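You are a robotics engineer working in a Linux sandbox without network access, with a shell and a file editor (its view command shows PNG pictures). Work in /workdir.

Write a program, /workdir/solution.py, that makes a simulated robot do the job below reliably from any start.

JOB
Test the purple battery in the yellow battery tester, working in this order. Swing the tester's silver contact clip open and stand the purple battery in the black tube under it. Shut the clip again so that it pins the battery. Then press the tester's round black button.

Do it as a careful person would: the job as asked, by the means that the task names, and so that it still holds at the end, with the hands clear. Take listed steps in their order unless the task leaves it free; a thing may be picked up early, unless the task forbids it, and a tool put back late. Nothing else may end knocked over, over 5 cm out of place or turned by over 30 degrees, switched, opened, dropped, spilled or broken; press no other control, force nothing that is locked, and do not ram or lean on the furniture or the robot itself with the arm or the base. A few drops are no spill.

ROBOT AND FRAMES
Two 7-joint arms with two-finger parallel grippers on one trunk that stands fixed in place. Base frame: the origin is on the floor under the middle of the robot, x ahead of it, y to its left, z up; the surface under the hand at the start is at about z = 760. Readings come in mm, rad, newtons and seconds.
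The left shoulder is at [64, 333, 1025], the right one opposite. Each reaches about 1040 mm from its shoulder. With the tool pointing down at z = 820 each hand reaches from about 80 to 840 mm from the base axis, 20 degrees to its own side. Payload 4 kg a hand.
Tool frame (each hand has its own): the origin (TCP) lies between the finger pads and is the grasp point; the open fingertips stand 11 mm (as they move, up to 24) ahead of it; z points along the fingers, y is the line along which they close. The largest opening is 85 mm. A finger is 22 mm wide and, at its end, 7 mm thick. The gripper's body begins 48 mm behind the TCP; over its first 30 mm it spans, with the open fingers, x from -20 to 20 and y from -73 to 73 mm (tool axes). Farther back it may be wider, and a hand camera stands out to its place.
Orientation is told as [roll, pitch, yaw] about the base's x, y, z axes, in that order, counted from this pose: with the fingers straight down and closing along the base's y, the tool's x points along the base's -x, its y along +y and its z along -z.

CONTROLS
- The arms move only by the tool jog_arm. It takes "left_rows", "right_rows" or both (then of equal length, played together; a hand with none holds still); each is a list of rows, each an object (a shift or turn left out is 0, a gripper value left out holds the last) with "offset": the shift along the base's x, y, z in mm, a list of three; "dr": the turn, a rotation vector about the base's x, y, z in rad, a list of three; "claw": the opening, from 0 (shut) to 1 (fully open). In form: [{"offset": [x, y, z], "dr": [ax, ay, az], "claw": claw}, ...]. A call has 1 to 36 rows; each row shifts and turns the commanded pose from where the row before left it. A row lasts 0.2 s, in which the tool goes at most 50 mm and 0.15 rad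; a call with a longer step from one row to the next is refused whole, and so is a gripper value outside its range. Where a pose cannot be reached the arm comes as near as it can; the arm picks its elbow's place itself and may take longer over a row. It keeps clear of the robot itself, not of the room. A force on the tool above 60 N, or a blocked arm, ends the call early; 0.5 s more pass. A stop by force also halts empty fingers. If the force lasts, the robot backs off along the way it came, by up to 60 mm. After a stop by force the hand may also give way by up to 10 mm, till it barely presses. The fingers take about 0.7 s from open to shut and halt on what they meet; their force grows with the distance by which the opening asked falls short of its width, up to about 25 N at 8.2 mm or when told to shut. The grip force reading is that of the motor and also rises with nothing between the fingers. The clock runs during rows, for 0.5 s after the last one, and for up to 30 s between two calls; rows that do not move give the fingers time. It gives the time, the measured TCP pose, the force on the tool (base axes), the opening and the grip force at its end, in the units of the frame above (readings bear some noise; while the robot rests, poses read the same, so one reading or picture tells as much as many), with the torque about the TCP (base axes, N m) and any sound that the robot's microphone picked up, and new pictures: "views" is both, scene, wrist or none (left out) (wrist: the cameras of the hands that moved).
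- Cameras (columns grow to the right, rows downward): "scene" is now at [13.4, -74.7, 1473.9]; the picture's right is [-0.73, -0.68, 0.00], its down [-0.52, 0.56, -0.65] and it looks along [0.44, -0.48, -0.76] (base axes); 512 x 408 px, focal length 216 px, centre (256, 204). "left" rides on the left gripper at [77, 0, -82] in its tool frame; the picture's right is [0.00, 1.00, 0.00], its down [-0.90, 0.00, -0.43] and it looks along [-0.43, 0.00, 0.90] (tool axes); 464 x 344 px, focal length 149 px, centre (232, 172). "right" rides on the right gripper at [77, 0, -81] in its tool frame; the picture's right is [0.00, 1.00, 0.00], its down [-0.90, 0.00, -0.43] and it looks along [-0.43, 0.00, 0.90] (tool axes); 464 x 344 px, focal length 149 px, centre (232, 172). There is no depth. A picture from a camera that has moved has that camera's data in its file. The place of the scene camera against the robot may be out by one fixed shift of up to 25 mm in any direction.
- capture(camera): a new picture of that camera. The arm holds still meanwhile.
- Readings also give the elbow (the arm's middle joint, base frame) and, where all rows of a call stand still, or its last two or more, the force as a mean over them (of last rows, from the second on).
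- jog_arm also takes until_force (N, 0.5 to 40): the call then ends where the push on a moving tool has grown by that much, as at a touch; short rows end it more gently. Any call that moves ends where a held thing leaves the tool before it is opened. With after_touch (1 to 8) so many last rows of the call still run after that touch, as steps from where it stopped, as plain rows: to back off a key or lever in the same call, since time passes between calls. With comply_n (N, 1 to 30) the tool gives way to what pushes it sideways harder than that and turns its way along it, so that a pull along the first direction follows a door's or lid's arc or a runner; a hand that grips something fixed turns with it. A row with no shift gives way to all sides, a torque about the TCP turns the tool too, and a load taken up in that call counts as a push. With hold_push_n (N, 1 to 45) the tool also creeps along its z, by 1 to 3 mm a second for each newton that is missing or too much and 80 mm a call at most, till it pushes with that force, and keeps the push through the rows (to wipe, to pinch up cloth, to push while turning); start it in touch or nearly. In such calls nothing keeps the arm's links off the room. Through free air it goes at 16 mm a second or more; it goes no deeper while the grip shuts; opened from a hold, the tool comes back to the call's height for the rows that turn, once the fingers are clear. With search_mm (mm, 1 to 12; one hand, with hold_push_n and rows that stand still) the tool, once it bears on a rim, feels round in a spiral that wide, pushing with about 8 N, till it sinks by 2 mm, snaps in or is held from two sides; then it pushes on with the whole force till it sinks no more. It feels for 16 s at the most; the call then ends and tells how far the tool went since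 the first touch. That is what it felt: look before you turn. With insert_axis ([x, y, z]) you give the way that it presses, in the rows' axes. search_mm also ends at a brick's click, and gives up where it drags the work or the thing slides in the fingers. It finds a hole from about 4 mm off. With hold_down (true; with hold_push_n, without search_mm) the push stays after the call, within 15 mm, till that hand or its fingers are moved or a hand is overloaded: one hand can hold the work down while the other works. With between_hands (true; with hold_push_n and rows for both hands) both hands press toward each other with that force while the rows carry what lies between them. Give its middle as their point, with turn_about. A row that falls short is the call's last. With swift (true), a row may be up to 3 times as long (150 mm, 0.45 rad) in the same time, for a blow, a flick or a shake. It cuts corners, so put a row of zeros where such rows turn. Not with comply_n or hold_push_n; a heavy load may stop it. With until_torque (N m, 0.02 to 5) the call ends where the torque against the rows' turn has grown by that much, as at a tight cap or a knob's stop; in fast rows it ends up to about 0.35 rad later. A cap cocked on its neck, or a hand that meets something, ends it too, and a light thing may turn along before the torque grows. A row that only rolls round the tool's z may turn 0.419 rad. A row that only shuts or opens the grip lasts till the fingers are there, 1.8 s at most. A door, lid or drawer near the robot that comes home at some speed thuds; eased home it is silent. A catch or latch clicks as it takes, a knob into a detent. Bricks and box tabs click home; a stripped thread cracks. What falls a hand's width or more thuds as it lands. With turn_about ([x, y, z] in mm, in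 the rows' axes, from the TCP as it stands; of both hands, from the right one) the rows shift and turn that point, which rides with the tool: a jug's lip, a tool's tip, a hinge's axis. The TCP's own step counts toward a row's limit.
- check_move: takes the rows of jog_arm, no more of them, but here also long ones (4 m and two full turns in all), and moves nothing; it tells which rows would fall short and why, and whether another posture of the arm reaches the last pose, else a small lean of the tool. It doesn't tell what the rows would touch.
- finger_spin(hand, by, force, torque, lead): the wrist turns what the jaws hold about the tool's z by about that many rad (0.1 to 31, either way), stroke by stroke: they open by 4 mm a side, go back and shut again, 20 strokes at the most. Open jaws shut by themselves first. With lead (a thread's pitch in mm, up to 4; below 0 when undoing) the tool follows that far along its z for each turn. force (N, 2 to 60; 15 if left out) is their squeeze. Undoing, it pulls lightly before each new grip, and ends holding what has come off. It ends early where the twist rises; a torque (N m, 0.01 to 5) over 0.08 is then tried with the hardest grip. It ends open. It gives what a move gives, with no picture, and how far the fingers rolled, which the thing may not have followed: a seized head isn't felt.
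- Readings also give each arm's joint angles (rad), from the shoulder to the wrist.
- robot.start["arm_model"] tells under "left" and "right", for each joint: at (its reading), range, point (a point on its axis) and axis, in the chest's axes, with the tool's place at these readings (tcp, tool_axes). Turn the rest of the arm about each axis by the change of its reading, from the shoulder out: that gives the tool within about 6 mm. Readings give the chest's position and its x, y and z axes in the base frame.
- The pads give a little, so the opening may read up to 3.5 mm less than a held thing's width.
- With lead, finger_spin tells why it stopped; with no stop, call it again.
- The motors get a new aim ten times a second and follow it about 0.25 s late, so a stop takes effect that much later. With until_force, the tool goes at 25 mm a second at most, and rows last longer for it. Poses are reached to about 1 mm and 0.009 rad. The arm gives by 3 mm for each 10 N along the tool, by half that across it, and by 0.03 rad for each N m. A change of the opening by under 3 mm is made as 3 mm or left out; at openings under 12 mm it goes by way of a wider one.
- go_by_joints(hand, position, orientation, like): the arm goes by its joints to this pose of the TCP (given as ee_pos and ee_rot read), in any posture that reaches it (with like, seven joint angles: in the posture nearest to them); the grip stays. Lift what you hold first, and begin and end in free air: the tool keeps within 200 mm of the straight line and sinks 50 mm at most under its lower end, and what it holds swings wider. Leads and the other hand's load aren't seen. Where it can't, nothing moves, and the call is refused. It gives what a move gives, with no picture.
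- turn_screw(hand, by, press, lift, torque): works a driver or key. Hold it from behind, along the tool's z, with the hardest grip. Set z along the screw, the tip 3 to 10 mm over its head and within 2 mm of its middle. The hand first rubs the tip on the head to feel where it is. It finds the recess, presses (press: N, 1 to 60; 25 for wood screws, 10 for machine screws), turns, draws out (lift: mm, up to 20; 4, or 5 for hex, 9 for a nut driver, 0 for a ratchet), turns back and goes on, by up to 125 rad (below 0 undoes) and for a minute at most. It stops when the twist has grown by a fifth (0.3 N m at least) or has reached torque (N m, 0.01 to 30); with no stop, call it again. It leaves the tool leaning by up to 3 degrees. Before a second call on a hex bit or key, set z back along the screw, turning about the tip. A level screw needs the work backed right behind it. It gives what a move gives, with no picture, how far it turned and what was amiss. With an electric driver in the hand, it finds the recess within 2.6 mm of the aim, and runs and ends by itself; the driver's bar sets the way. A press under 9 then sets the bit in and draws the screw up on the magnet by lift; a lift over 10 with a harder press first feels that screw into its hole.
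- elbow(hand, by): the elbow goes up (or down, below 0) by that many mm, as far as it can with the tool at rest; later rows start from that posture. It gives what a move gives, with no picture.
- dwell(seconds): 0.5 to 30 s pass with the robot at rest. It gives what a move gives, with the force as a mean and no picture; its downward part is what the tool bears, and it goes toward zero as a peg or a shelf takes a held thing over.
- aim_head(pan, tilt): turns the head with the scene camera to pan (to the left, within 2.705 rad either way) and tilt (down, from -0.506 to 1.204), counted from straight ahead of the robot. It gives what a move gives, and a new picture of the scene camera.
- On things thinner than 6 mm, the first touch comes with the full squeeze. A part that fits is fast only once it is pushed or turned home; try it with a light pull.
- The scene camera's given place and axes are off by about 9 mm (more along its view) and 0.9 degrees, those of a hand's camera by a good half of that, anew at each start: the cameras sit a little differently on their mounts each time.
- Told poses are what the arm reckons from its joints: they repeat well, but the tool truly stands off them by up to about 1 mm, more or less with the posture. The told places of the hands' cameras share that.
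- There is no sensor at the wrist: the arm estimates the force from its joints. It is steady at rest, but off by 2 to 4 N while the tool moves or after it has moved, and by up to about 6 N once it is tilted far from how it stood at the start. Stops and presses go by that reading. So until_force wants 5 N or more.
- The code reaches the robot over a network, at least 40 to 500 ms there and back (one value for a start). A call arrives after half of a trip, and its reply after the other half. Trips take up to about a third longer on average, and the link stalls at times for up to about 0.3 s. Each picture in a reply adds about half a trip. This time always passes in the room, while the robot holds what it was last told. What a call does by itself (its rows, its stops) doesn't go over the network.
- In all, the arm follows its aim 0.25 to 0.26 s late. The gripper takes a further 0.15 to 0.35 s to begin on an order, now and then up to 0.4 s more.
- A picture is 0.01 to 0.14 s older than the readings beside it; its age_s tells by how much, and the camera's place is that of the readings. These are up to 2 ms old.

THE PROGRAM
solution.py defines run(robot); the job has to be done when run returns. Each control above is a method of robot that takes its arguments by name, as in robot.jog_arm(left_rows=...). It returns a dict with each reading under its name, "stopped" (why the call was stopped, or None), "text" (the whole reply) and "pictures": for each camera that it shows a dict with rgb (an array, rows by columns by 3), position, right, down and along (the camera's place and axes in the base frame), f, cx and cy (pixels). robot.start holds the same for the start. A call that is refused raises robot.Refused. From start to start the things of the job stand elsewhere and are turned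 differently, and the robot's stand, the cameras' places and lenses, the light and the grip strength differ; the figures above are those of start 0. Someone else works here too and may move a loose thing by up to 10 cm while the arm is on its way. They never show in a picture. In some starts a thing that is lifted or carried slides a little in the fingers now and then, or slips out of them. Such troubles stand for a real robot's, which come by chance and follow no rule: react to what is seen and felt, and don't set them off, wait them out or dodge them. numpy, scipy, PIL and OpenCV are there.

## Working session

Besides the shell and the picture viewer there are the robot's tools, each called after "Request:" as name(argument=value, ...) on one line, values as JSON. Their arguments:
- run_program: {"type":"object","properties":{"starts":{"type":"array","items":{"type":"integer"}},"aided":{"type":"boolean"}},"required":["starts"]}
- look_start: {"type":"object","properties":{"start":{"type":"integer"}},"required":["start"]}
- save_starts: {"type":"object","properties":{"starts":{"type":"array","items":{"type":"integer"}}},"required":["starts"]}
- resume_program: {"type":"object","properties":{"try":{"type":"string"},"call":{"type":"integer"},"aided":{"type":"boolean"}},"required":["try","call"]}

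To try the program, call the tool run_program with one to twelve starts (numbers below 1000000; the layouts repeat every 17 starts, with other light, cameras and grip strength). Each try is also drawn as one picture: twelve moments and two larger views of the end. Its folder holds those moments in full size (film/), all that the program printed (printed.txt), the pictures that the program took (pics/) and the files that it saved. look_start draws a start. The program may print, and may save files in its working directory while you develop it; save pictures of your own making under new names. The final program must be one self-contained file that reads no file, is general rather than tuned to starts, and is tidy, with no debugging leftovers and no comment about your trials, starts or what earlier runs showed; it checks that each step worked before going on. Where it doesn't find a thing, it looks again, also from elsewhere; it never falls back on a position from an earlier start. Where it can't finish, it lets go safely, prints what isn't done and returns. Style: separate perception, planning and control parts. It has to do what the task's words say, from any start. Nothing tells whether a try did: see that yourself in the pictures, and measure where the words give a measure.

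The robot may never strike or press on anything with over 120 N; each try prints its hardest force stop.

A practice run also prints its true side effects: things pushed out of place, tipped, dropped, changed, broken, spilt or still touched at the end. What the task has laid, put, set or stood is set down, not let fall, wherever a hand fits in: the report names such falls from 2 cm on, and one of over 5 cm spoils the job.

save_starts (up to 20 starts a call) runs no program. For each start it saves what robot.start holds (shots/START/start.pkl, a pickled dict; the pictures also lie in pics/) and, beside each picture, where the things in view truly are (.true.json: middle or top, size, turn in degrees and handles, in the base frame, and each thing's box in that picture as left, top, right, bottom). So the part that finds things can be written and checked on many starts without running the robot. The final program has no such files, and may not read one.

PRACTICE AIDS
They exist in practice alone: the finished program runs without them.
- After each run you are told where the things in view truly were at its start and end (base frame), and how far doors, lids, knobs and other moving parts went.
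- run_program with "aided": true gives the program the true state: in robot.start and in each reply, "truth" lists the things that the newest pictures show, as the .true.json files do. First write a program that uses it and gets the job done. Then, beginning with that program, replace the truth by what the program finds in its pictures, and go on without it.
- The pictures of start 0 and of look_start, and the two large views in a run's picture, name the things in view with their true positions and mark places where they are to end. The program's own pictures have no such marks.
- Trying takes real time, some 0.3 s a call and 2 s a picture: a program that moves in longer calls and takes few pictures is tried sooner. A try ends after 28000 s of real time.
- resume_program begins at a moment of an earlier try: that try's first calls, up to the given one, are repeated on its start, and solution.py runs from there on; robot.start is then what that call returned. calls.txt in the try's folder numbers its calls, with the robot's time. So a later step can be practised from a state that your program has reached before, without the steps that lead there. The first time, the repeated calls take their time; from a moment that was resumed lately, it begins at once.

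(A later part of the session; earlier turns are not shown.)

View /workdir/out/sheet.png

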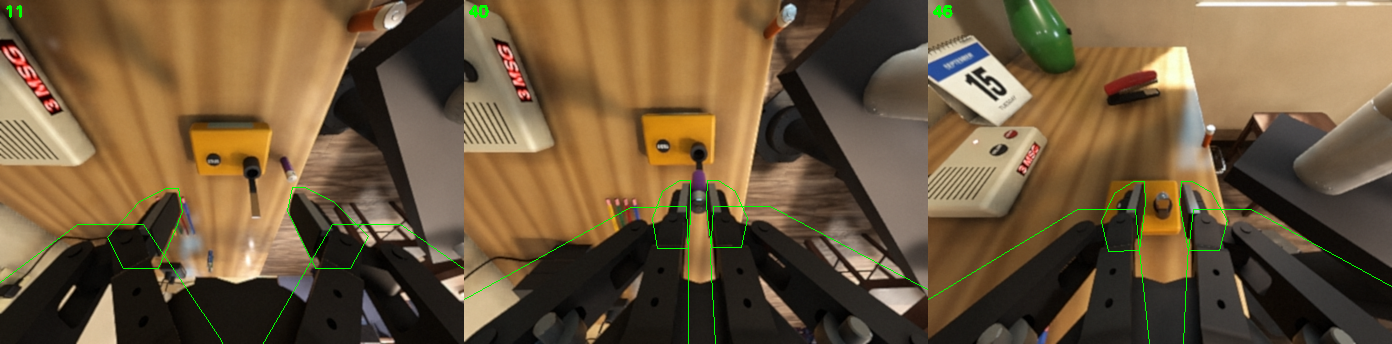

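```bash
cd /workdir && cat tools/build.sh && wc -l src/*.py && cat src/a_head.py src/b_perception.py
```

```text
#!/bin/bash
cd /workdir
cat src/a_head.py src/b_perception.py src/c_planning.py src/d_control.py > tools/prog.py
cp tools/prog.py solution.py
if [ "$1" = dev ]; then cat tools/dev.py >> solution.py; fi
if [ -n "$2" ]; then cat $2 >> solution.py; fi
python -c "import ast;ast.parse(open('solution.py').read())"
  160 src/a_head.py
  325 src/b_perception.py
  210 src/c_planning.py
  395 src/d_control.py
 1090 total
"""Test the purple battery in the yellow battery tester, with the right arm.

The hand opens the tester's clip by turning about its hinge, stands the battery in the
tube, swings the clip shut and presses the button. All places come from the hand's camera,
whose mounting is first calibrated on the tester itself. Lengths are in mm, angles in rad.
"""

import math
from dataclasses import dataclass
from itertools import product

import cv2
import numpy as np
from scipy.ndimage import map_coordinates
from scipy.spatial import ConvexHull
from scipy.spatial.transform import Rotation

# ======================================================================================
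# Shapes of the things and of the hand
# ======================================================================================

UP = np.array([0.0, 0.0, 1.0])
DESK_HEIGHT = 760.0

# The tester's frame has its origin on the desk under the box, x from the tube towards
# the button and y towards the clip's post.
BOX_HALF = (55.0, 40.0)
BOX_TOP = 30.0
BOX_ROUNDING = 6.0
TUBE, TUBE_RADIUS, TUBE_TOP = (-30.0, 12.0), 12.2, 54.0
BUTTON, BUTTON_RADIUS, BUTTON_TOP = (25.0, 5.0), 10.2, 34.0
HINGE = np.array([-30.0, 25.0, 81.0])
CLIP_LENGTH, CLIP_WIDTH = 31.0, 10.0
CLIP_OPEN = math.radians(100)

# A battery's own z runs from its flat foot to its cap; the purple sleeve starts at the foot.
BATTERY_RADIUS, BATTERY_LENGTH, SLEEVE_LENGTH = 7.0, 49.0, 37.0

FINGERS_DOWN = np.diag([-1.0, 1.0, -1.0])
FULL_OPENING = 85.0
FINGER_HALF_WIDTH = 11.0
TIP_AHEAD = 24.0
CAMERA_IN_TOOL = np.array([77.0, 0.0, -82.0])
GAZE_IN_TOOL = np.array([-0.43, 0.0, 0.903])


def unit(vector):
    return np.asarray(vector, float) / np.linalg.norm(vector)


def turn(axis, angle):
    """The matrix of a turn about a unit axis."""
    return Rotation.from_rotvec(np.asarray(axis, float) * angle).as_matrix()


def frame_along(z, x_hint):
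    """Axes, as columns, with the given z and with x as near to the hint as can be."""
    z = unit(z)
    x = unit(x_hint - z * np.dot(x_hint, z))
    return np.column_stack([x, np.cross(z, x), z])


def grid(*values):
    """All combinations of the coordinates, one point to a row."""
    return np.array(list(product(*values)), float)


@dataclass(frozen=True)
class Pose:
    """A frame, by its origin and its axes (as columns) in the frame around it."""

    origin: np.ndarray
    axes: np.ndarray

    def point(self, local):
        return np.asarray(local, float) @ self.axes.T + self.origin

    def local(self, point):
        return (np.asarray(point, float) - self.origin) @ self.axes

    def shifted(self, offset):
        return Pose(self.origin + offset, self.axes)

    def nudged(self, offset, rotation):
        """Shifted along, and turned about, its own axes."""
        return self @ Pose(np.asarray(offset, float), turn(rotation, 1.0))

    def inverse(self):
        return Pose(-self.origin @ self.axes, self.axes.T)

    def __matmul__(self, inner):
        return Pose(self.point(inner.origin), self.axes @ inner.axes)


def clip_frame(angle):
    """The clip in the tester's frame: origin on the hinge, the free end towards -y."""
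    return Pose(HINGE, turn((-1, 0, 0), angle))


def clip_corners(angle):
    half = CLIP_WIDTH / 2
    return clip_frame(angle).point(grid((-half, half), (-CLIP_LENGTH, 2), (-2, 1)))


def post_corners():
    half = CLIP_WIDTH / 2
    return HINGE + grid((-half, half), (-3, 2.5), (BOX_TOP - HINGE[2], 0))


def battery_corners():
    around = np.linspace(0, 2 * math.pi, 12, endpoint=False)
    return np.array([(BATTERY_RADIUS * math.cos(a), BATTERY_RADIUS * math.sin(a), z)
                     for a in around for z in (0, BATTERY_LENGTH)])


def mast_bodies():
    """All that may stand on the box, in the tester's frame: post, clip and battery."""
    return [post_corners(), clip_corners(0), clip_corners(CLIP_OPEN),
            battery_corners() + (*TUBE, BOX_TOP)]


def tester_points():
    """Points all over the tester with its clip open, in its own frame."""
    box = grid(np.linspace(-1, 1, 12) * BOX_HALF[0], np.linspace(-1, 1, 9) * BOX_HALF[1],
               (10, BOX_TOP))
    tube = grid((-10, 0, 10), (-10, 0, 10), [TUBE_TOP]) + (*TUBE, 0)
    mast = HINGE + grid((-5, 5), (-2, 6), np.linspace(-45, CLIP_LENGTH, 10))
    return np.vstack([box, tube, mast])


def tip_ahead(opening):
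    return TIP_AHEAD - 13 * (opening / FULL_OPENING) ** 2


def finger_bodies(opening):
    """The fingers and their links as convex bodies in the tool's frame."""
    inner, tip = opening / 2, tip_ahead(opening)
    finger = np.vstack([grid((-11, 11), (inner, inner + 9), [tip]),
                        grid((-12, 12), (inner, inner + 19), (tip - 18, tip - 45))])
    links = np.vstack([grid((-20, 20), (inner, inner + 30), [tip - 45]),
                       grid((-20, 20), (5, 75), [-70])])
    return [body * (1, side, 1) for body in (finger, links) for side in (1, -1)]


def standing_at(foot, facing):
    """An upright battery with its x along a level direction."""
    return Pose(np.asarray(foot, float), frame_along(UP, np.asarray(facing, float)))


def lying_at(place, axis):
    """A battery on its side with its middle over a place and its x up."""
    return Pose(place + UP * BATTERY_RADIUS - axis * BATTERY_LENGTH / 2, frame_along(axis, UP))


def is_upright(battery):
    return battery.axes[2, 2] > 0.7


def level_direction(angle):
    return np.array([math.cos(angle), math.sin(angle), 0.0])

# ======================================================================================
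# Perception
# ======================================================================================

class View:
    """A picture, its camera's pose and the convex bodies known to stand in the way."""

    def __init__(self, picture, mount=np.zeros(6), blockers=()):
        self.rgb = np.asarray(picture["rgb"], np.float32)
        self.focal = picture["f"]
        self.centre = np.array([picture["cx"], picture["cy"]]) - 0.5
        told = Pose(np.asarray(picture["position"], float),
                    frame_along(picture["along"], np.asarray(picture["right"], float)))
        self.camera = told.nudged(mount[:3], mount[3:])
        self.blockers = list(blockers)
        red, green, blue = np.moveaxis(self.rgb, 2, 0)
        self.yellowness = np.clip((np.minimum(red, green / 0.62) - blue) / (red + 20), 0, 1)
        self.purpleness = (np.minimum(red, blue) - green) / (self.rgb.max(axis=2) + 25)
        self.yellow_edges = cv2.GaussianBlur(red - blue, (0, 0), 0.6)
        self.battery_edges = cv2.GaussianBlur(blue - 0.8 * red, (0, 0), 0.6)
        self.sleeve_edges = cv2.GaussianBlur((red + blue) / 2 - green, (0, 0), 0.6)

    def project(self, points, camera=None):
        local = (camera or self.camera).local(points)
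        return local[..., :2] / np.maximum(local[..., 2:], 1.0) * self.focal + self.centre

    def on_level(self, pixels, height):
        """Where the rays through some pixels meet a level plane."""
        rays = np.column_stack([pixels - self.centre, np.full(len(pixels), self.focal)])
        rays = rays @ self.camera.axes.T / self.focal
        drop = height - self.camera.origin[2]
        return self.camera.origin + rays * drop / np.minimum(rays[:, 2:], -0.05)

    def shows(self, pixels, bodies=(), camera=None, margin=1.5):
        """Which pixels lie in the picture and are not covered by a blocker or a body."""
        size = np.array(self.rgb.shape[1::-1])
        seen = ((pixels > 3) & (pixels < size - 4)).all(axis=1)
        for body in [*self.blockers, *bodies]:
            sides = ConvexHull(self.project(body, camera), qhull_options="QJ").equations
            seen &= (pixels @ sides[:, :2].T + sides[:, 2]).max(axis=1) > margin
        return seen

    def sample(self, channel, points):
        pixels = self.project(points)
        return map_coordinates(channel, [pixels[..., 1], pixels[..., 0]], order=1)


@dataclass(frozen=True)
class Outline:
    """Points on a model's outline in one view.

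    The tangents run so that the channel falls off to their right, as the camera sees it.
    """

    camera: Pose
    points: np.ndarray
    tangents: np.ndarray
    weights: np.ndarray


@dataclass(frozen=True)
class Sighting:
    """A fitted pose and the share of its visible outline that the pictures bear out."""

    pose: Pose
    support: float


def find_edges(channel, pixels, normals, reach):
    """How far along each normal the channel falls most steeply, and whether it does."""
    steps = np.arange(-reach - 0.5, reach + 0.51, 0.25)
    probes = pixels[:, None] + steps[None, :, None] * normals[:, None]
    profile = map_coordinates(channel, [probes[..., 1], probes[..., 0]], order=3, mode="nearest")
    fall = profile[:, :-4] - profile[:, 4:]
    peak = fall.argmax(axis=1)
    inner = np.clip(peak, 1, fall.shape[1] - 2)
    before, best, after = (fall[np.arange(len(peak)), inner + k] for k in (-1, 0, 1))
    offsets = steps[inner + 2] + 0.125 * (before - after) / (before - 2 * best + after - 1e-6)
    return offsets, (peak == inner) & (best > 5)


def fit_outlines(parts, spread, reaches, hiding=lambda x: ()):
    """Robustly fit a model's parameters, which start at zero, to the edges in some views.

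    Each part is a view, one of its channels and a function of the view and the parameters
    that gives an Outline. hiding gives the model's own bodies that may cover an outline.
    spread is how far each parameter is expected to stray; 0 fixes it. Returns the
    parameters and, for each part, the share of the visible outline that was found.
    """
    spread = np.asarray(spread, float)
    free = np.flatnonzero(spread)
    x = np.zeros(len(spread))
    for reach in reaches:
        slopes, misses, weights, found = [], [], [], []
        for view, channel, outline in parts:
            shape = outline(view, x)
            pixels = view.project(shape.points, shape.camera)
            along = view.project(shape.points + 0.1 * shape.tangents, shape.camera) - pixels
            normals = along[:, ::-1] * (-1, 1) / (np.linalg.norm(along, axis=1)[:, None] + 1e-9)
            offsets, clear = find_edges(channel, pixels, normals, reach)
            varied = [outline(view, x + 1e-3 * spread[k] * np.eye(len(x))[k]) for k in free]
            moves = [view.project(other.points, other.camera) - pixels for other in varied]
            slopes.append(np.column_stack([1e3 * (move * normals).sum(1) for move in moves]))
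            misses.append(np.where(clear, offsets, 0.0))
            weights.append(shape.weights * view.shows(pixels, hiding(x), shape.camera))
            found.append(clear)
        slope, miss = np.vstack(slopes), np.concatenate(misses)
        weight = np.concatenate(weights) * np.concatenate(found) / 0.5 ** 2
        step = np.zeros(len(free))
        for scale in np.geomspace(reach, 0.25 * reach, 8):
            robust = weight / (1 + ((miss - slope @ step) / scale) ** 2) ** 2
            step = np.linalg.solve(slope.T @ (slope * robust[:, None]) + np.eye(len(free)),
                                   slope.T @ (robust * miss) - x[free] / spread[free])
        x[free] += step * spread[free]
    support = [(w * f * (abs(m - s @ step) < 0.8)).sum() / max(w.sum(), 0.25 * len(w))
               for s, m, w, f in zip(slopes, misses, weights, found)]
    return x, np.array(support)


def facing_arc(eye, middle, radius):
    """The direction from an upright cylinder to the eye, and half the arc that it sees."""
    towards = eye[:2] - middle
    half = math.acos(min(radius / max(np.linalg.norm(towards), 1e-6), 0.999))
    return math.atan2(towards[1], towards[0]), half


def arc_outline(middle, radius, height, start, sweep, count):
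    angles = start + sweep * (np.arange(count) + 0.5) / count
    outward = np.column_stack([np.cos(angles), np.sin(angles), np.zeros(count)])
    return (*middle, height) + radius * outward, np.sign(sweep) * np.cross(UP, outward)


def cylinder_outline(eye, middle, radius, low, high, arc=12, side=6):
    """Points and tangents round the silhouette of an upright cylinder."""
    front, half = facing_arc(eye, middle, radius)
    low_sweep = 2 * half - 2 * math.pi * (eye[2] < low)
    high_sweep = 2 * math.pi * (eye[2] > high) - 2 * half
    pieces = [arc_outline(middle, radius, low, front - half, low_sweep, arc),
              arc_outline(middle, radius, high, front + half, high_sweep, arc)]
    heights = low + (high - low) * (np.arange(side) + 0.5) / side
    for sign in (1, -1):
        base = (*middle, 0) + radius * level_direction(front + sign * half)
        pieces.append((base + np.outer(heights, UP), np.tile(sign * UP, (side, 1))))
    return [np.vstack(piece) for piece in zip(*pieces)]


def box_outline(eye, count=10):
    """Points and tangents on the box's rounded top edges, and which form its silhouette."""
    points, tangents, clear = [], [], []
    for axis, sign in product((0, 1), (1, -1)):
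        outward = sign * np.eye(3)[axis]
        along = np.cross(UP, outward)
        core = outward * (BOX_HALF[axis] - BOX_ROUNDING) + UP * (BOX_TOP - BOX_ROUNDING)
        graze = unit(np.cross(along, eye - core))
        span = np.linspace(-1, 1, count) * (BOX_HALF[1 - axis] - 9)
        points.append(core + BOX_ROUNDING * graze + np.outer(span, along))
        tangents.append(np.tile(along, (count, 1)))
        clear.append(np.full(count, eye @ outward < BOX_HALF[axis] - 3))
    return np.vstack(points), np.vstack(tangents), np.concatenate(clear)


def fit_tester(views, guess, spread, reaches):
    """Fit the tester, and maybe the camera's mounting, to the views.

    The parameters are the tester's shift (3) and turn, the swell of dark shapes by blur,
    and the camera's shift (3) and turn (3). Returns the Sighting and the mounting.
    """
    def pose_at(x):
        return guess.nudged(x[:3], UP * x[3])

    def outline(view, x):
        pose, camera = pose_at(x), view.camera.nudged(x[5:8], x[8:])
        eye = pose.local(camera.origin)
        tube = cylinder_outline(eye, TUBE, TUBE_RADIUS + x[4], BOX_TOP, TUBE_TOP)
        button = cylinder_outline(eye, BUTTON, BUTTON_RADIUS + x[4], BOX_TOP, BUTTON_TOP, side=1)
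        box = box_outline(eye)
        dark = len(tube[0]) + len(button[0])
        return Outline(camera, pose.point(np.vstack([tube[0], button[0], box[0]])),
                       np.vstack([-tube[1], -button[1], box[1]]) @ pose.axes.T,
                       np.concatenate([np.ones(dark), 0.2 * box[2]]))

    x, support = fit_outlines([(view, view.yellow_edges, outline) for view in views], spread,
                              reaches, lambda x: map(pose_at(x).point, mast_bodies()))
    return Sighting(pose_at(x), support.min()), x[5:]


def track_tester(view, guess, height_spread=0.0):
    """Refine the tester's place on the desk from a guess that is a few mm off."""
    spread = [10, 10, height_spread, 0.2, 0.3] + [0] * 6
    return fit_tester([view], guess, spread, (5, 3, 2, 2))[0]


def calibrate(views, guess):
    """The tester and the error of the camera's told pose, from views taken all round it."""
    spread = [15, 15, 15, 0.2, 0.3] + [5] * 3 + [0.008] * 3
    return fit_tester(views, guess, spread, (9, 7, 5, 4, 3, 2, 2, 2))


def tester_template(yaw, cell):
    """The tester's top as a zero-mean pattern: yellow, with two holes and a plain border."""
    span = np.arange(-90, 91, cell)
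    local = grid(span, span, [0]) @ turn(UP, yaw)
    outside = (abs(local[:, :2]) - BOX_HALF).max(axis=1)
    holes = np.minimum(*(np.linalg.norm(local[:, :2] - spot, axis=1) for spot in (TUBE, BUTTON)))
    yellow, hole = (outside < -2) & (holes > 14), holes < 10
    border = (outside > 2) & (outside < 16)
    pattern = yellow / yellow.sum() - 0.5 * hole / hole.sum() - 0.5 * border / border.sum()
    return pattern.reshape(len(span), len(span)).astype(np.float32)


def detect_tester(view, desk, height_spread=0.0, cell=3.0):
    """Search a whole view for the tester standing on the desk."""
    xs, ys = np.arange(-200, 1100, cell), np.arange(-1100, 400, cell)
    plane = np.stack(np.meshgrid(xs, ys, [desk + BOX_TOP], indexing="ij"), axis=-1)[:, :, 0]
    top_view = view.sample(view.yellowness ** 3, plane)
    candidates = []
    for yaw in np.radians(np.arange(0, 360, 10)):
        match = cv2.filter2D(top_view, -1, tester_template(yaw, cell))
        row, column = np.unravel_index(match.argmax(), match.shape)
        pose = Pose(np.array([xs[row], ys[column], desk]), turn(UP, yaw))
        candidates.append((match[row, column], pose))
    candidates.sort(key=lambda candidate: -candidate[0])
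    fits = [track_tester(view, pose, height_spread) for _, pose in candidates[:4]]
    return max(fits, key=lambda fit: fit.support)


def clip_covers_tube(view, tester):
    """From above and behind the post: whether the clip's free end hides the yellow top."""
    def yellowness(across):
        patch = clip_frame(0).point(grid(across, np.linspace(-28, -22, 5), [0]))
        return np.median(view.sample(view.yellowness, tester.point(patch)))

    return yellowness((-2, 0, 2)) < 0.65 * yellowness((12, 15, 18))


def battery_in_tube(view, tester):
    """From the side away from the post: whether purple shows just above the tube's rim."""
    front = grid(TUBE[0] + np.arange(-3, 4), [TUBE[1] - BATTERY_RADIUS],
                 TUBE_TOP + np.arange(0, 14))
    return np.percentile(view.sample(view.purpleness, tester.point(front)), 70) > 0.12


def purple_patches(view, desk):
    """The purple patches of about a battery's size, as a score and pixels, the best first."""
    strength = cv2.GaussianBlur(view.purpleness, (0, 0), 0.7)
    count, labels = cv2.connectedComponents((strength > 0.10).astype(np.uint8))
    patches = []
    for label in range(1, count):
        rows, columns = np.nonzero(labels == label)
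        values = strength[rows, columns]
        pixels = np.column_stack([columns, rows])[values > 0.5 * values.max()]
        distance = view.camera.local(view.on_level(pixels, desk))[:, 2].mean()
        area = len(pixels) * (distance / view.focal) ** 2
        score = values.max() ** 2 * min(len(pixels), 30)
        if area < 2500 and distance < 1200 and score > 0.15:
            patches.append((score, pixels))
    return sorted(patches, key=lambda patch: -patch[0])


def fit_battery(view, guess, spread, reaches=(4, 3, 2, 2)):
    """Fit the battery; spread holds for shifts and turns in the guess's own axes."""
    middle = Pose(UP * BATTERY_LENGTH / 2, np.eye(3))

    def pose_at(x):
        return (guess @ middle).nudged(x[:3], x[3:6]) @ middle.inverse()

    def placed(pose, points, tangents):
        return Outline(view.camera, pose.point(points), tangents @ pose.axes.T,
                       np.ones(len(points)))

    def silhouette(view, x):
        pose, swell = pose_at(x), x[6]
        return placed(pose, *cylinder_outline(pose.local(view.camera.origin), (0, 0),
                                              BATTERY_RADIUS + swell, -swell,
                                              BATTERY_LENGTH + swell, arc=8, side=10))

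    def sleeve_end(view, x):
        pose = pose_at(x)
        front, half = facing_arc(pose.local(view.camera.origin), (0, 0), BATTERY_RADIUS)
        return placed(pose, *arc_outline((0, 0), BATTERY_RADIUS, SLEEVE_LENGTH,
                                         front + half / 2, -half, 6))

    parts = [(view, view.battery_edges, silhouette), (view, view.sleeve_edges, sleeve_end)]
    x, support = fit_outlines(parts, [*spread, 0.3], reaches)
    sleeve = pose_at(x).point(grid((-3, 0, 3), (-3, 0, 3), np.linspace(4, 24, 6)))
    lacks_green = view.sample(view.sleeve_edges / (view.rgb.max(axis=2) + 25), sleeve)
    return Sighting(pose_at(x),
                    np.average(support, weights=(3, 1)) * (np.percentile(lacks_green, 70) > 0.07))


def track_battery(view, guess):
    """Refine the place of a battery that stands or lies on a level surface."""
    spread = (4, 4, 0, 0, 0, 0) if is_upright(guess) else (0, 4, 4, 0.15, 0, 0)
    return fit_battery(view, guess, spread)


def detect_battery(view, tester):
    """Search a close view for the battery, standing or lying on the desk or on the tester."""
    desk = tester.origin[2]
    guesses = []
    for (_, pixels), level in product(purple_patches(view, desk)[:3], (desk, desk + BOX_TOP)):
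        foot = view.on_level(pixels, level + 0.45 * SLEEVE_LENGTH).mean(axis=0)
        sleeve = view.on_level(pixels, level + BATTERY_RADIUS)
        middle = sleeve.mean(axis=0)
        if level > desk and (abs(tester.local(middle)[:2]) > BOX_HALF).any():
            continue
        guesses.append(standing_at((*foot[:2], level), (1, 0, 0)))
        along = np.linalg.eigh((sleeve - middle).T @ (sleeve - middle))[1][:, -1]
        for axis in (along, -along):
            place = middle + axis * (BATTERY_LENGTH - SLEEVE_LENGTH) / 2 - UP * BATTERY_RADIUS
            guesses.append(lying_at(place, axis))
    fits = [track_battery(view, guess) for guess in guesses if abs(guess.axes[2]).max() > 0.99]
    return max(fits, key=lambda fit: fit.support, default=Sighting(None, 0.0))


def clutter_points(view, battery, tester):
    """Points at a low thing's height wherever the desk near the battery shows another colour."""
    span = np.arange(-240, 241, 8)
    points = grid(span, span, [30]) + (*battery.origin[:2], tester.origin[2])
    known = [battery.point(battery_corners()), tester.point(tester_points())]
    points = points[view.shows(view.project(points), known, margin=3)
                    & (view.camera.local(points)[:, 2] > 20)]
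    colour = view.sample(view.yellowness, points)
    return points[abs(colour - np.median(colour)) > 0.25] + 20 * UP
```

```bash
cd /workdir && cat src/c_planning.py
```

```text
# ======================================================================================
# Planning
# ======================================================================================

FRONT = math.pi / 2
TRAVEL_HEIGHT = 175.0
STAND_OFF = 45.0
WORKING_OPENING = 30.0
GRIP_HEIGHT = 29.0

# Heading and tilt of the hand, in the tester's frame, for looks at the tester.
OVERHEAD_LOOK = (FRONT, math.radians(40))
FRONT_LOOK = (FRONT, math.radians(-15))
CALIBRATION_LOOKS = ((FRONT - math.radians(55), 0.0), (FRONT + math.radians(85), 0.0),
                     OVERHEAD_LOOK, FRONT_LOOK)


def stance(heading, tilt=0.0):
    """Tool axes with a level closing line; tilt swings the fingers to the camera's side."""
    return turn(UP, heading) @ turn((0, 1, 0), tilt) @ FINGERS_DOWN


def heading_of(axes):
    return math.atan2(-axes[0, 1], axes[1, 1])


def wrapped(angle):
    return (angle + math.pi) % (2 * math.pi) - math.pi


def turn_between(start, goal):
    return Rotation.from_matrix(goal.axes @ start.axes.T).as_rotvec()


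def at_least(pose, level):
    return pose.shifted(UP * max(level - pose.origin[2], 0.0))


def route(start, goal, level, neutral_heading):
    """Up to a level, across and down, turning the way that spares the wrist's end stops."""
    first, last = at_least(start, level), at_least(goal, level)
    swing = (wrapped(heading_of(goal.axes) - neutral_heading)
             - wrapped(heading_of(start.axes) - neutral_heading))
    halfway = Pose((first.origin + last.origin) / 2, turn(UP, swing / 2) @ start.axes)
    return [first, halfway, last, goal] if abs(swing) > 2 else [first, last, goal]


def rows_along(start, poses, step, turn_step=0.13):
    """Rows for straight moves from pose to pose."""
    rows = []
    for before, after in zip([start, *poses], poses):
        offset, rotation = after.origin - before.origin, turn_between(before, after)
        count = math.ceil(max(np.linalg.norm(offset) / step, np.linalg.norm(rotation) / turn_step))
        rows += [{"offset": (offset / count).tolist(), "dr": (rotation / count).tolist()}
                 for _ in range(count)]
    return rows or [{"offset": [0.0, 0.0, 0.0]}]


def viewpoint(target, axes, distance):
    """The tool's pose that puts a target in the middle of the camera's picture."""
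    return Pose(target - axes @ (CAMERA_IN_TOOL + distance * GAZE_IN_TOOL), axes)


def tester_viewpoint(heading, tilt):
    return viewpoint(np.array([-5.0, 8.0, 45.0]), stance(heading, tilt), 210)


def battery_viewpoint(place, heading):
    return viewpoint(place, stance(heading), 255).nudged((10, 0, 0), np.zeros(3))


def lookouts(home):
    """High places from which the hand's camera sees the desk all round."""
    return [Pose(home.origin + (*shift, -60), turn(UP, heading) @ home.axes)
            for shift in ((0, 0), (-40, 140), (-140, 0))
            for heading in (0, math.pi / 2, math.pi)]


@dataclass(frozen=True)
class Swing:
    """How to pinch the clip by its edges (in the tester's frame) and how far to turn it."""

    grasp: Pose
    angle: float


def clip_swing(angle, along, under, tilt, goal):
    """Put the pads' outer corner so far along and under the clip, clear of its post."""
    axes = stance(FRONT, tilt)
    corner = clip_frame(angle).point((0, -along, -under))
    return Swing(Pose(corner - axes @ (FINGER_HALF_WIDTH, 0, TIP_AHEAD), axes), goal - angle)


OPENING_SWING = clip_swing(0, 22, 8, math.radians(-40), math.radians(98))
SHUTTING_SWING = clip_swing(math.radians(98), 25, 8, math.radians(58), math.radians(12))


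def fingertips_on(spot):
    """The upright tool with its shut fingertips on a spot of the tester."""
    return Pose(np.asarray(spot, float) + UP * TIP_AHEAD, stance(FRONT))


CLIP_PRESS = fingertips_on((TUBE[0], TUBE[1] - 6, HINGE[2] + 1))
BUTTON_PRESS = fingertips_on((*BUTTON, BUTTON_TOP))


def hand_boxes(opening):
    """The hand as boxes in the tool's frame, each by its middle and its half sizes."""
    half = opening / 2
    middles = [(0, 0, 15), (0, 0, -4), (0, 0, -25), (0, 0, -56), (0, 0, -216), (65, 0, -94)]
    sizes = [(11, half + 8, 9), (12, half + 16, 10), (20, half + 35, 11), (20, 75, 20),
             (45, 75, 150), (30, 60, 26)]
    return np.array(middles, float), np.array(sizes, float)


def hand_distances(tool, opening, points):
    """How far each point is from the hand."""
    middles, sizes = hand_boxes(opening)
    outside = np.maximum(abs(tool.local(points)[:, None] - middles) - sizes, 0)
    return np.linalg.norm(outside, axis=2).min(axis=1)


@dataclass(frozen=True)
class Grasp:
    """The tool's pose in the battery's frame, and the width of what the jaws then hold."""

    tool: Pose
    thickness: float = 2 * BATTERY_RADIUS

    @property
    def opening(self):
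        return self.thickness + 16


def slanted_grasp(slant=math.radians(50)):
    """Nip a lying battery's cap end, so that the hand can turn it upright into the tube."""
    axes = frame_along((-math.cos(slant), 0, -math.sin(slant)), np.eye(3)[0])
    corner = np.array([2 - BATTERY_RADIUS, 0, 41.5])
    return Grasp(Pose(corner - axes @ (-FINGER_HALF_WIDTH, 0, TIP_AHEAD), axes))


def flat_grasps():
    """Ways to take a lying battery from straight above: across it, or by its two ends."""
    across = [((0, 0, 1), (0, along), 2 * BATTERY_RADIUS) for along in (25, 12, 38)]
    by_ends = [((0, 1, 0), (aside, 25), BATTERY_LENGTH + 1) for aside in (-7, 7)]
    return [Grasp(Pose(np.array([2.5 - BATTERY_RADIUS + tip_ahead(thickness), *place]),
                       frame_along((-1, 0, 0), side * np.array(facing, float))), thickness)
            for facing, place, thickness in across + by_ends for side in (1, -1)]


UPRIGHT_GRASP = Grasp(Pose(UP * (GRIP_HEIGHT + TIP_AHEAD), frame_along(-UP, np.eye(3)[0])))
SLANTED_GRASP = slanted_grasp()


@dataclass(frozen=True)
class Surroundings:
    """What limits the hand near the battery: the tester, other things and the wrist."""

    tester: Pose
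    clutter: np.ndarray
    neutral_heading: float

    def room(self, battery, grasp):
        points = self.tester.point(tester_points())
        return hand_distances(battery @ grasp.tool, grasp.opening, points).min()

    def crowding(self, battery, grasp):
        near = hand_distances(battery @ grasp.tool, grasp.opening, self.clutter) < 8
        return min(near.sum(), 40) / 4

    def wrist_strain(self, battery, grasp):
        twist = wrapped(heading_of(battery.axes @ grasp.tool.axes) - self.neutral_heading)
        return 30 * max(abs(twist) - 2.5, 0)

    def cost(self, battery, grasp):
        room = self.room(battery, grasp)
        return (20 * (room < 1) - min(room, 15) + self.crowding(battery, grasp)
                + self.wrist_strain(battery, grasp))

    def facings(self, battery):
        """A standing battery's frame turned all ways, the best one to grasp first."""
        front = -self.tester.axes[:, 1]
        turned = [standing_at(battery.origin, turn(UP, angle) @ front)
                  for angle in np.radians(np.arange(0, 360, 10))]
        return sorted(turned, key=lambda pose: self.cost(pose, UPRIGHT_GRASP)
                      + np.linalg.norm(pose.axes[:, 0] - front))

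    def beds(self, battery):
        """Places to lay the battery from which the slanted grasp has room, the best first."""
        middle = self.tester.local(battery.point(UP * BATTERY_LENGTH / 2)) * (1, 1, 0)
        spots = [spot for spot in (middle, (0, 110, 0), (0, -110, 0))
                 if (np.abs(spot[:2]) - BOX_HALF).max() > 35]
        beds = [self.tester @ lying_at(np.array(spot, float), level_direction(angle))
                for spot in spots for angle in np.radians(np.arange(0, 360, 30))]
        return sorted(beds, key=lambda bed: self.cost(bed, SLANTED_GRASP)
                      + np.linalg.norm(bed.origin - battery.origin) / 100)


def grip_on(tool, battery):
    """The held battery in the tool's frame; the jaws centre it on their closing line."""
    held = tool.inverse() @ battery
    off_centre = held.point(UP * BATTERY_LENGTH / 2)[1]
    return held.shifted((0, -off_centre, 0))


def over_tube(tester, grip, height):
    """The tool's pose that holds the battery upright with its foot over the tube."""
    return tester @ standing_at((*TUBE, height), (0, -1, 0)) @ grip.inverse()
```

```bash
cd /workdir && cat src/d_control.py; cat tools/dev.py
```

```text
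# ======================================================================================
# Control
# ======================================================================================

MAX_ROWS = 36
MAX_ROUNDS = 12
TESTER_SUPPORT = 0.75
FOUND_SUPPORT = 0.65
FOLLOWED_SUPPORT = 0.4


class Setback(Exception):
    """A step did not go as planned and has to be begun again."""


class Arm:
    """The right arm's moves, each checked against its readings."""

    def __init__(self, robot):
        self.robot = robot
        self.read(robot.start)
        self.aim = self.tool

    def read(self, reply):
        axes = Rotation.from_euler("xyz", reply["right_ee_rot"]).as_matrix() @ FINGERS_DOWN
        self.tool = Pose(np.array(reply["right_ee_pos"], float), axes)
        self.width = reply["right_width"]
        self.neutral_heading = heading_of(axes) - reply["right_joint angles"][6]
        self.clicked = "click" in reply["text"]

    def play(self, rows, **options):
        """Run the rows; returns why they were stopped, or None."""
        for first in range(0, len(rows), MAX_ROWS):
            reply = self.robot.jog_arm(right_rows=rows[first:first + MAX_ROWS], **options)
            self.read(reply)
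            self.aim = self.tool
            if reply["stopped"]:
                return reply["stopped"]
        return None

    def move(self, *poses, step=40.0, **options):
        """Go through the poses. Rows count from the last aim, which readings only bear out."""
        goal = poses[-1]
        for path in (poses, [goal]):
            stopped = self.play(rows_along(self.aim, path, step), **options)
            if stopped:
                raise Setback(f"a move was stopped: {stopped}")
            miss = self.tool.origin - goal.origin
            if np.linalg.norm(miss) < 2.5 and np.linalg.norm(turn_between(self.tool, goal)) < 0.04:
                self.aim = Pose(goal.origin + 0.3 * miss, self.tool.axes)
                return
        raise Setback("a pose is out of reach")

    def travel(self, goal, level, step=40.0):
        self.move(*route(self.aim, goal, level, self.neutral_heading), step=step)

    def reaches(self, goal, level):
        rows = rows_along(self.aim, route(self.aim, goal, level, self.neutral_heading), 150, 0.5)
        return "fall short" not in self.robot.check_move(right_rows=rows)["text"]

    def rise(self, level):
        self.play(rows_along(self.aim, [at_least(self.aim, level)], 25))

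    def push(self, depth, force, step=2.0):
        """Go straight down till a touch; returns whether there was one."""
        rows = rows_along(self.aim, [self.aim.shifted(-UP * depth)], step)
        return self.play(rows, until_force=force) is not None

    def swing(self, pivot, axis, angle, sink):
        """Turn about a hinge, sinking a little at first so as not to lift the work."""
        count = math.ceil(abs(angle) / math.radians(5))
        rows = [{"dr": (axis * angle / count).tolist()} for _ in range(count)]
        rows[0]["offset"] = [0.0, 0.0, -sink]
        stopped = self.play(rows, turn_about=(pivot - self.aim.origin).tolist())
        if stopped:
            raise Setback(f"the swing was stopped: {stopped}")

    def set_opening(self, opening):
        self.read(self.robot.jog_arm(right_rows=[{"claw": opening / FULL_OPENING}]))

    def holds(self, thickness):
        return thickness - 3.5 < self.width < thickness + 2.0

    def bodies(self):
        return [self.tool.point(body) for body in finger_bodies(self.width)]


class Job:
    """The steps of the job and what is known of the scene."""

    def __init__(self, robot):
        self.robot = robot
        self.arm = Arm(robot)
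        self.home = self.arm.tool
        self.mount = np.zeros(6)
        self.calibrated = False
        self.tester = None
        self.desk = DESK_HEIGHT
        self.recent_views = []
        self.taken_from = self.first_grip = self.grip = None
        self.shut = self.loaded = self.pressed = False

    # ---- Looking -----------------------------------------------------------------------

    def look(self):
        picture = self.robot.capture(camera="right")["pictures"]["right"]
        view = View(picture, self.mount, self.arm.bodies())
        self.recent_views = [view, *self.recent_views[:5]]
        return view

    def travel(self, goal, step=40.0):
        self.arm.travel(goal, self.desk + TRAVEL_HEIGHT, step)

    def reaches(self, goal):
        return self.arm.reaches(goal, self.desk + TRAVEL_HEIGHT)

    def look_from(self, pose):
        self.travel(pose)
        return self.look()

    def views_all_round(self):
        """One view after another from high above the desk."""
        yield self.look()
        for pose in lookouts(self.home):
            try:
                yield self.look_from(pose)
            except Setback:
                continue

    def find_tester(self):
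        for view in self.views_all_round():
            sighting = detect_tester(view, self.desk, 0 if self.calibrated else 10)
            if sighting.support > 0.85:
                self.tester = Pose(np.append(sighting.pose.origin[:2], self.desk),
                                   sighting.pose.axes)
                return
        raise Setback("the tester is not in sight")

    def calibrate_camera(self):
        views = [self.look_from(self.tester @ tester_viewpoint(*look))
                 for look in CALIBRATION_LOOKS]
        sighting, mount = calibrate(views, self.tester)
        if sighting.support < TESTER_SUPPORT:
            self.tester = None
            raise Setback("the views of the tester do not agree")
        self.tester, self.desk = sighting.pose, sighting.pose.origin[2]
        self.mount, self.calibrated = mount, True

    def follow_tester(self, view):
        """Find the tester again in a view; returns how far its tube has moved."""
        sighting = track_tester(view, self.tester)
        if sighting.support < TESTER_SUPPORT:
            sighting = detect_tester(view, self.desk)
        if sighting.support < TESTER_SUPPORT:
            self.tester = None
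            raise Setback("the tester is no longer where it was")
        moved = np.linalg.norm(sighting.pose.point(HINGE) - self.tester.point(HINGE))
        self.tester = sighting.pose
        return moved

    def look_at_tester(self, look):
        for _ in range(3):
            view = self.look_from(self.tester @ tester_viewpoint(*look))
            if self.follow_tester(view) < 10:
                return view
        raise Setback("the tester keeps moving")

    def inspect(self):
        """See where the tester is, how its clip stands and whether the battery is in."""
        self.arm.set_opening(FULL_OPENING)
        if self.tester is None:
            self.find_tester()
        if not self.calibrated:
            self.calibrate_camera()
        self.shut = clip_covers_tube(self.look_at_tester(OVERHEAD_LOOK), self.tester)
        self.loaded = battery_in_tube(self.look_at_tester(FRONT_LOOK), self.tester)

    def approach(self, target, opening):
        """Come down to a pose in the tester's frame, looking again on the way."""
        self.travel(at_least(self.tester @ target, self.desk + TRAVEL_HEIGHT))
        self.arm.set_opening(opening)
        if self.follow_tester(self.look()) > 5:
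            raise Setback("the tester was moved")
        self.arm.move((self.tester @ target).shifted(UP * 25))
        if self.follow_tester(self.look()) > 4:
            raise Setback("the tester was moved")
        self.arm.move(self.tester @ target, step=5, until_force=12)
        if self.follow_tester(self.look()) > 2.5:
            raise Setback("the tester was moved")

    # ---- The clip and the button -------------------------------------------------------

    def swing_clip(self, swing):
        self.approach(swing.grasp, WORKING_OPENING)
        self.arm.set_opening(0)
        if not self.arm.holds(CLIP_WIDTH):
            raise Setback("the fingers missed the clip")
        self.arm.swing(self.tester.point(HINGE), -self.tester.axes[:, 0], swing.angle, 1.2)
        self.let_go()

    def open_clip(self):
        self.swing_clip(OPENING_SWING)

    def shut_clip(self):
        self.swing_clip(SHUTTING_SWING)

    def seat_clip(self):
        """Press the clip home and feel that it lies level on the battery."""
        self.approach(CLIP_PRESS.shifted(UP * 8), 0)
        touched = self.arm.push(14, 8)
        height = self.arm.tool.origin[2] - (self.tester @ CLIP_PRESS).origin[2]
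        self.rise()
        if not touched or height > 4:
            raise Setback("the clip does not lie on the battery")

    def press_button(self):
        self.seat_clip()
        self.approach(BUTTON_PRESS.shifted(UP * 6), 0)
        lowest = (self.tester @ BUTTON_PRESS).origin[2] - 18
        for force in (30, 40):
            self.arm.push(self.arm.tool.origin[2] - lowest, force, step=1.5)
            self.pressed = self.arm.clicked
            if self.pressed:
                break
        self.rise()
        if not self.pressed:
            raise Setback("the button did not click")

    # ---- The battery -------------------------------------------------------------------

    def purple_places(self):
        """Places worth a closer look: from the latest views first, then from new ones."""
        def places(views):
            patches = [(score, view.on_level(pixels, self.desk + 15).mean(axis=0))
                       for view in views for score, pixels in purple_patches(view, self.desk)]
            return [place for _, place in sorted(patches, key=lambda patch: -patch[0])]

        yield from places(self.recent_views)
        for view in self.views_all_round():
            yield from places([view])

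    def find_battery(self):
        """Look at each purple place, from several sides since the sleeve may be in shade."""
        tried = []
        for place in self.purple_places():
            if any(np.linalg.norm(place - other) < 30 for other in tried):
                continue
            tried.append(place)
            for swing in (0, 2.0, -0.9):
                pose = battery_viewpoint(place, heading_of(self.tester.axes) + FRONT + swing)
                if not self.reaches(pose):
                    continue
                view = self.look_from(pose)
                sighting = detect_battery(view, self.tester)
                if sighting.support > FOUND_SUPPORT:
                    return sighting.pose, clutter_points(view, sighting.pose, self.tester)
        raise Setback("the purple battery is not in sight")

    def follow_battery(self, battery, leeway):
        sighting = track_battery(self.look(), battery)
        moved = np.linalg.norm(sighting.pose.origin - battery.origin)
        if sighting.support < FOLLOWED_SUPPORT or moved > leeway:
            raise Setback("the battery is no longer seen where it was")
        return sighting.pose

    def take(self, battery, grasp):
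        self.travel((battery @ grasp.tool).shifted(UP * 95))
        self.arm.set_opening(grasp.opening)
        for leeway, height in ((10, 32), (5, 0)):
            battery = self.follow_battery(battery, leeway)
            self.arm.move((battery @ grasp.tool).shifted(UP * height), step=5, until_force=12)
        battery = self.follow_battery(battery, 3)
        self.arm.set_opening(0)
        if not self.arm.holds(grasp.thickness):
            raise Setback("the fingers missed the battery")
        self.taken_from = battery
        self.first_grip = self.grip = grip_on(self.arm.tool, battery)

    def set_down(self, place):
        self.travel((place @ self.grip.inverse()).shifted(UP * 15), step=20)
        if not self.arm.push(25, 7):
            raise Setback("there is nothing to set the battery on")
        self.let_go()

    def follow_grip(self, view):
        """See how the battery now sits between the fingers."""
        if not self.arm.holds(2 * BATTERY_RADIUS):
            raise Setback("the battery slipped out")
        sighting = fit_battery(view, self.arm.tool @ self.first_grip, (0.7, 0.7, 4, 0, 0.02, 0))
        if sighting.support < FOLLOWED_SUPPORT:
            raise Setback("the battery cannot be made out in the hand")
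        self.grip = grip_on(self.arm.tool, sighting.pose)
        view.blockers.append(sighting.pose.point(battery_corners()))

    def line_up(self, height):
        """Look, and bring the battery's foot to a height over the tube's middle."""
        view = self.look()
        self.follow_grip(view)
        if self.follow_tester(view) > 4:
            self.travel(over_tube(self.tester, self.grip, 122), step=25)
            return False
        self.arm.move(over_tube(self.tester, self.grip, height), step=10)
        return True

    def insert_battery(self):
        self.travel(over_tube(self.tester, self.grip, 122), step=25)
        for _ in range(8):
            if not all(self.line_up(TUBE_TOP + gap) for gap in (15, 5, 3)):
                continue
            touched = self.arm.push(TUBE_TOP + 8 - BOX_TOP, 7)
            foot = self.tester.local(self.arm.tool.point(self.grip.origin))
            if touched and foot[2] < BOX_TOP + 8:
                self.let_go()
                return
            print("The battery met the rim.")
            self.arm.move(self.arm.aim.shifted(UP * (TUBE_TOP + 15 - foot[2])), step=10)
        raise Setback("the battery does not go into the tube")

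    def load_battery(self):
        battery, clutter = self.find_battery()
        around = Surroundings(self.tester, clutter, self.arm.neutral_heading)
        if is_upright(battery):
            self.take(self.first_in_reach(around.facings(battery), UPRIGHT_GRASP), UPRIGHT_GRASP)
            self.insert_battery()
            return
        bed = self.first_in_reach(around.beds(battery), SLANTED_GRASP)
        if (around.cost(battery, SLANTED_GRASP) < around.cost(bed, SLANTED_GRASP) + 2
                and self.reaches(battery @ SLANTED_GRASP.tool)):
            self.take(battery, SLANTED_GRASP)
            self.insert_battery()
        else:
            self.take(battery, min(flat_grasps(), key=lambda grasp: around.cost(battery, grasp)
                                   + around.wrist_strain(bed, grasp)))
            self.set_down(bed)

    def first_in_reach(self, batteries, grasp):
        for battery in batteries:
            if self.reaches(battery @ grasp.tool):
                return battery
        raise Setback("the battery is out of reach")

    # ---- The whole job -----------------------------------------------------------------

    def rise(self):
        self.arm.rise(self.desk + TRAVEL_HEIGHT)

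    def let_go(self):
        self.grip = None
        self.arm.set_opening(min(max(self.arm.width + 12, WORKING_OPENING), FULL_OPENING))
        self.rise()

    def withdraw(self):
        """After a setback: set down what is held and get the hand clear."""
        if self.grip is not None and self.arm.width > BATTERY_RADIUS:
            try:
                self.set_down(self.taken_from)
            except Setback:
                self.arm.push(self.arm.tool.origin[2] - self.desk, 7, step=5)
        self.let_go()

    def steps_left(self):
        """The steps still to do, by name, as the latest inspection found things."""
        steps = []
        if not self.loaded:
            if self.shut:
                steps.append(("open the clip", self.open_clip))
            steps.append(("stand the battery in the tube", self.load_battery))
        if steps or not self.shut:
            steps.append(("shut the clip", self.shut_clip))
        if steps or not self.pressed:
            steps.append(("press the button", self.press_button))
        return steps

    def carry_out(self):
        for _ in range(MAX_ROUNDS):
            try:
                self.inspect()
                steps = self.steps_left()
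                if not steps:
                    print("Done: the battery is pinned in the tester and the button was pressed.")
                    return
                self.pressed = False
                name, step = steps[0]
                print(f"Next: {name}.")
                step()
            except (Setback, self.robot.Refused) as setback:
                print(f"Setback: {setback}.")
                self.withdraw()
        print("Not done:", ", ".join(name for name, _ in self.steps_left()))


def run(robot):
    Job(robot).carry_out()


# ---- dev only
import pickle, sys
_LOG=[]
_look=Job.look
def _dev_look(self):
    r=self.robot.capture(camera="right")
    f=sys._getframe(1); tag=[]
    while f and f.f_code.co_name!='carry_out':
        tag.append(f.f_code.co_name); f=f.f_back
    pic=r['pictures']['right']
    _LOG.append(dict(tag='/'.join(tag[::-1]),pic=pic,truth=r.get('truth'),tool=(self.arm.tool.origin,self.arm.tool.axes),width=self.arm.width,mount=self.mount,
        tester=None if self.tester is None else (self.tester.origin,self.tester.axes),grip=None if self.grip is None else (self.grip.origin,self.grip.axes),desk=self.desk,calls=len(_CALLS)))
    class R:
        def capture(s,camera): return r
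    keep=self.robot; self.robot=R()
    try: return _look(self)
    finally: self.robot=keep
Job.look=_dev_look
_CALLS=[]
_read=Arm.read
def _dev_read(self,reply):
    _read(self,reply)
    f=sys._getframe(1); tag=[]
    while f and f.f_code.co_name not in('carry_out','run'):
        tag+=[f.f_code.co_name]*(f.f_code.co_name not in('play','_dev_play')); f=f.f_back
    _CALLS.append(dict(tag='/'.join(tag[::-1]),**{k:v for k,v in reply.items() if k not in('pictures','arm_model') and not k.startswith('left')}))
Arm.read=_dev_read
_play=Arm.play
def _dev_play(self,rows,**o):
    r=_play(self,rows,**o); _CALLS[-1]['rows']=rows; _CALLS[-1]['opts']=o; return r
Arm.play=_dev_play
_run=run
def run(robot):
    try: _run(robot)
    finally: pickle.dump((_LOG,_CALLS),open('log.pkl','wb'))
```

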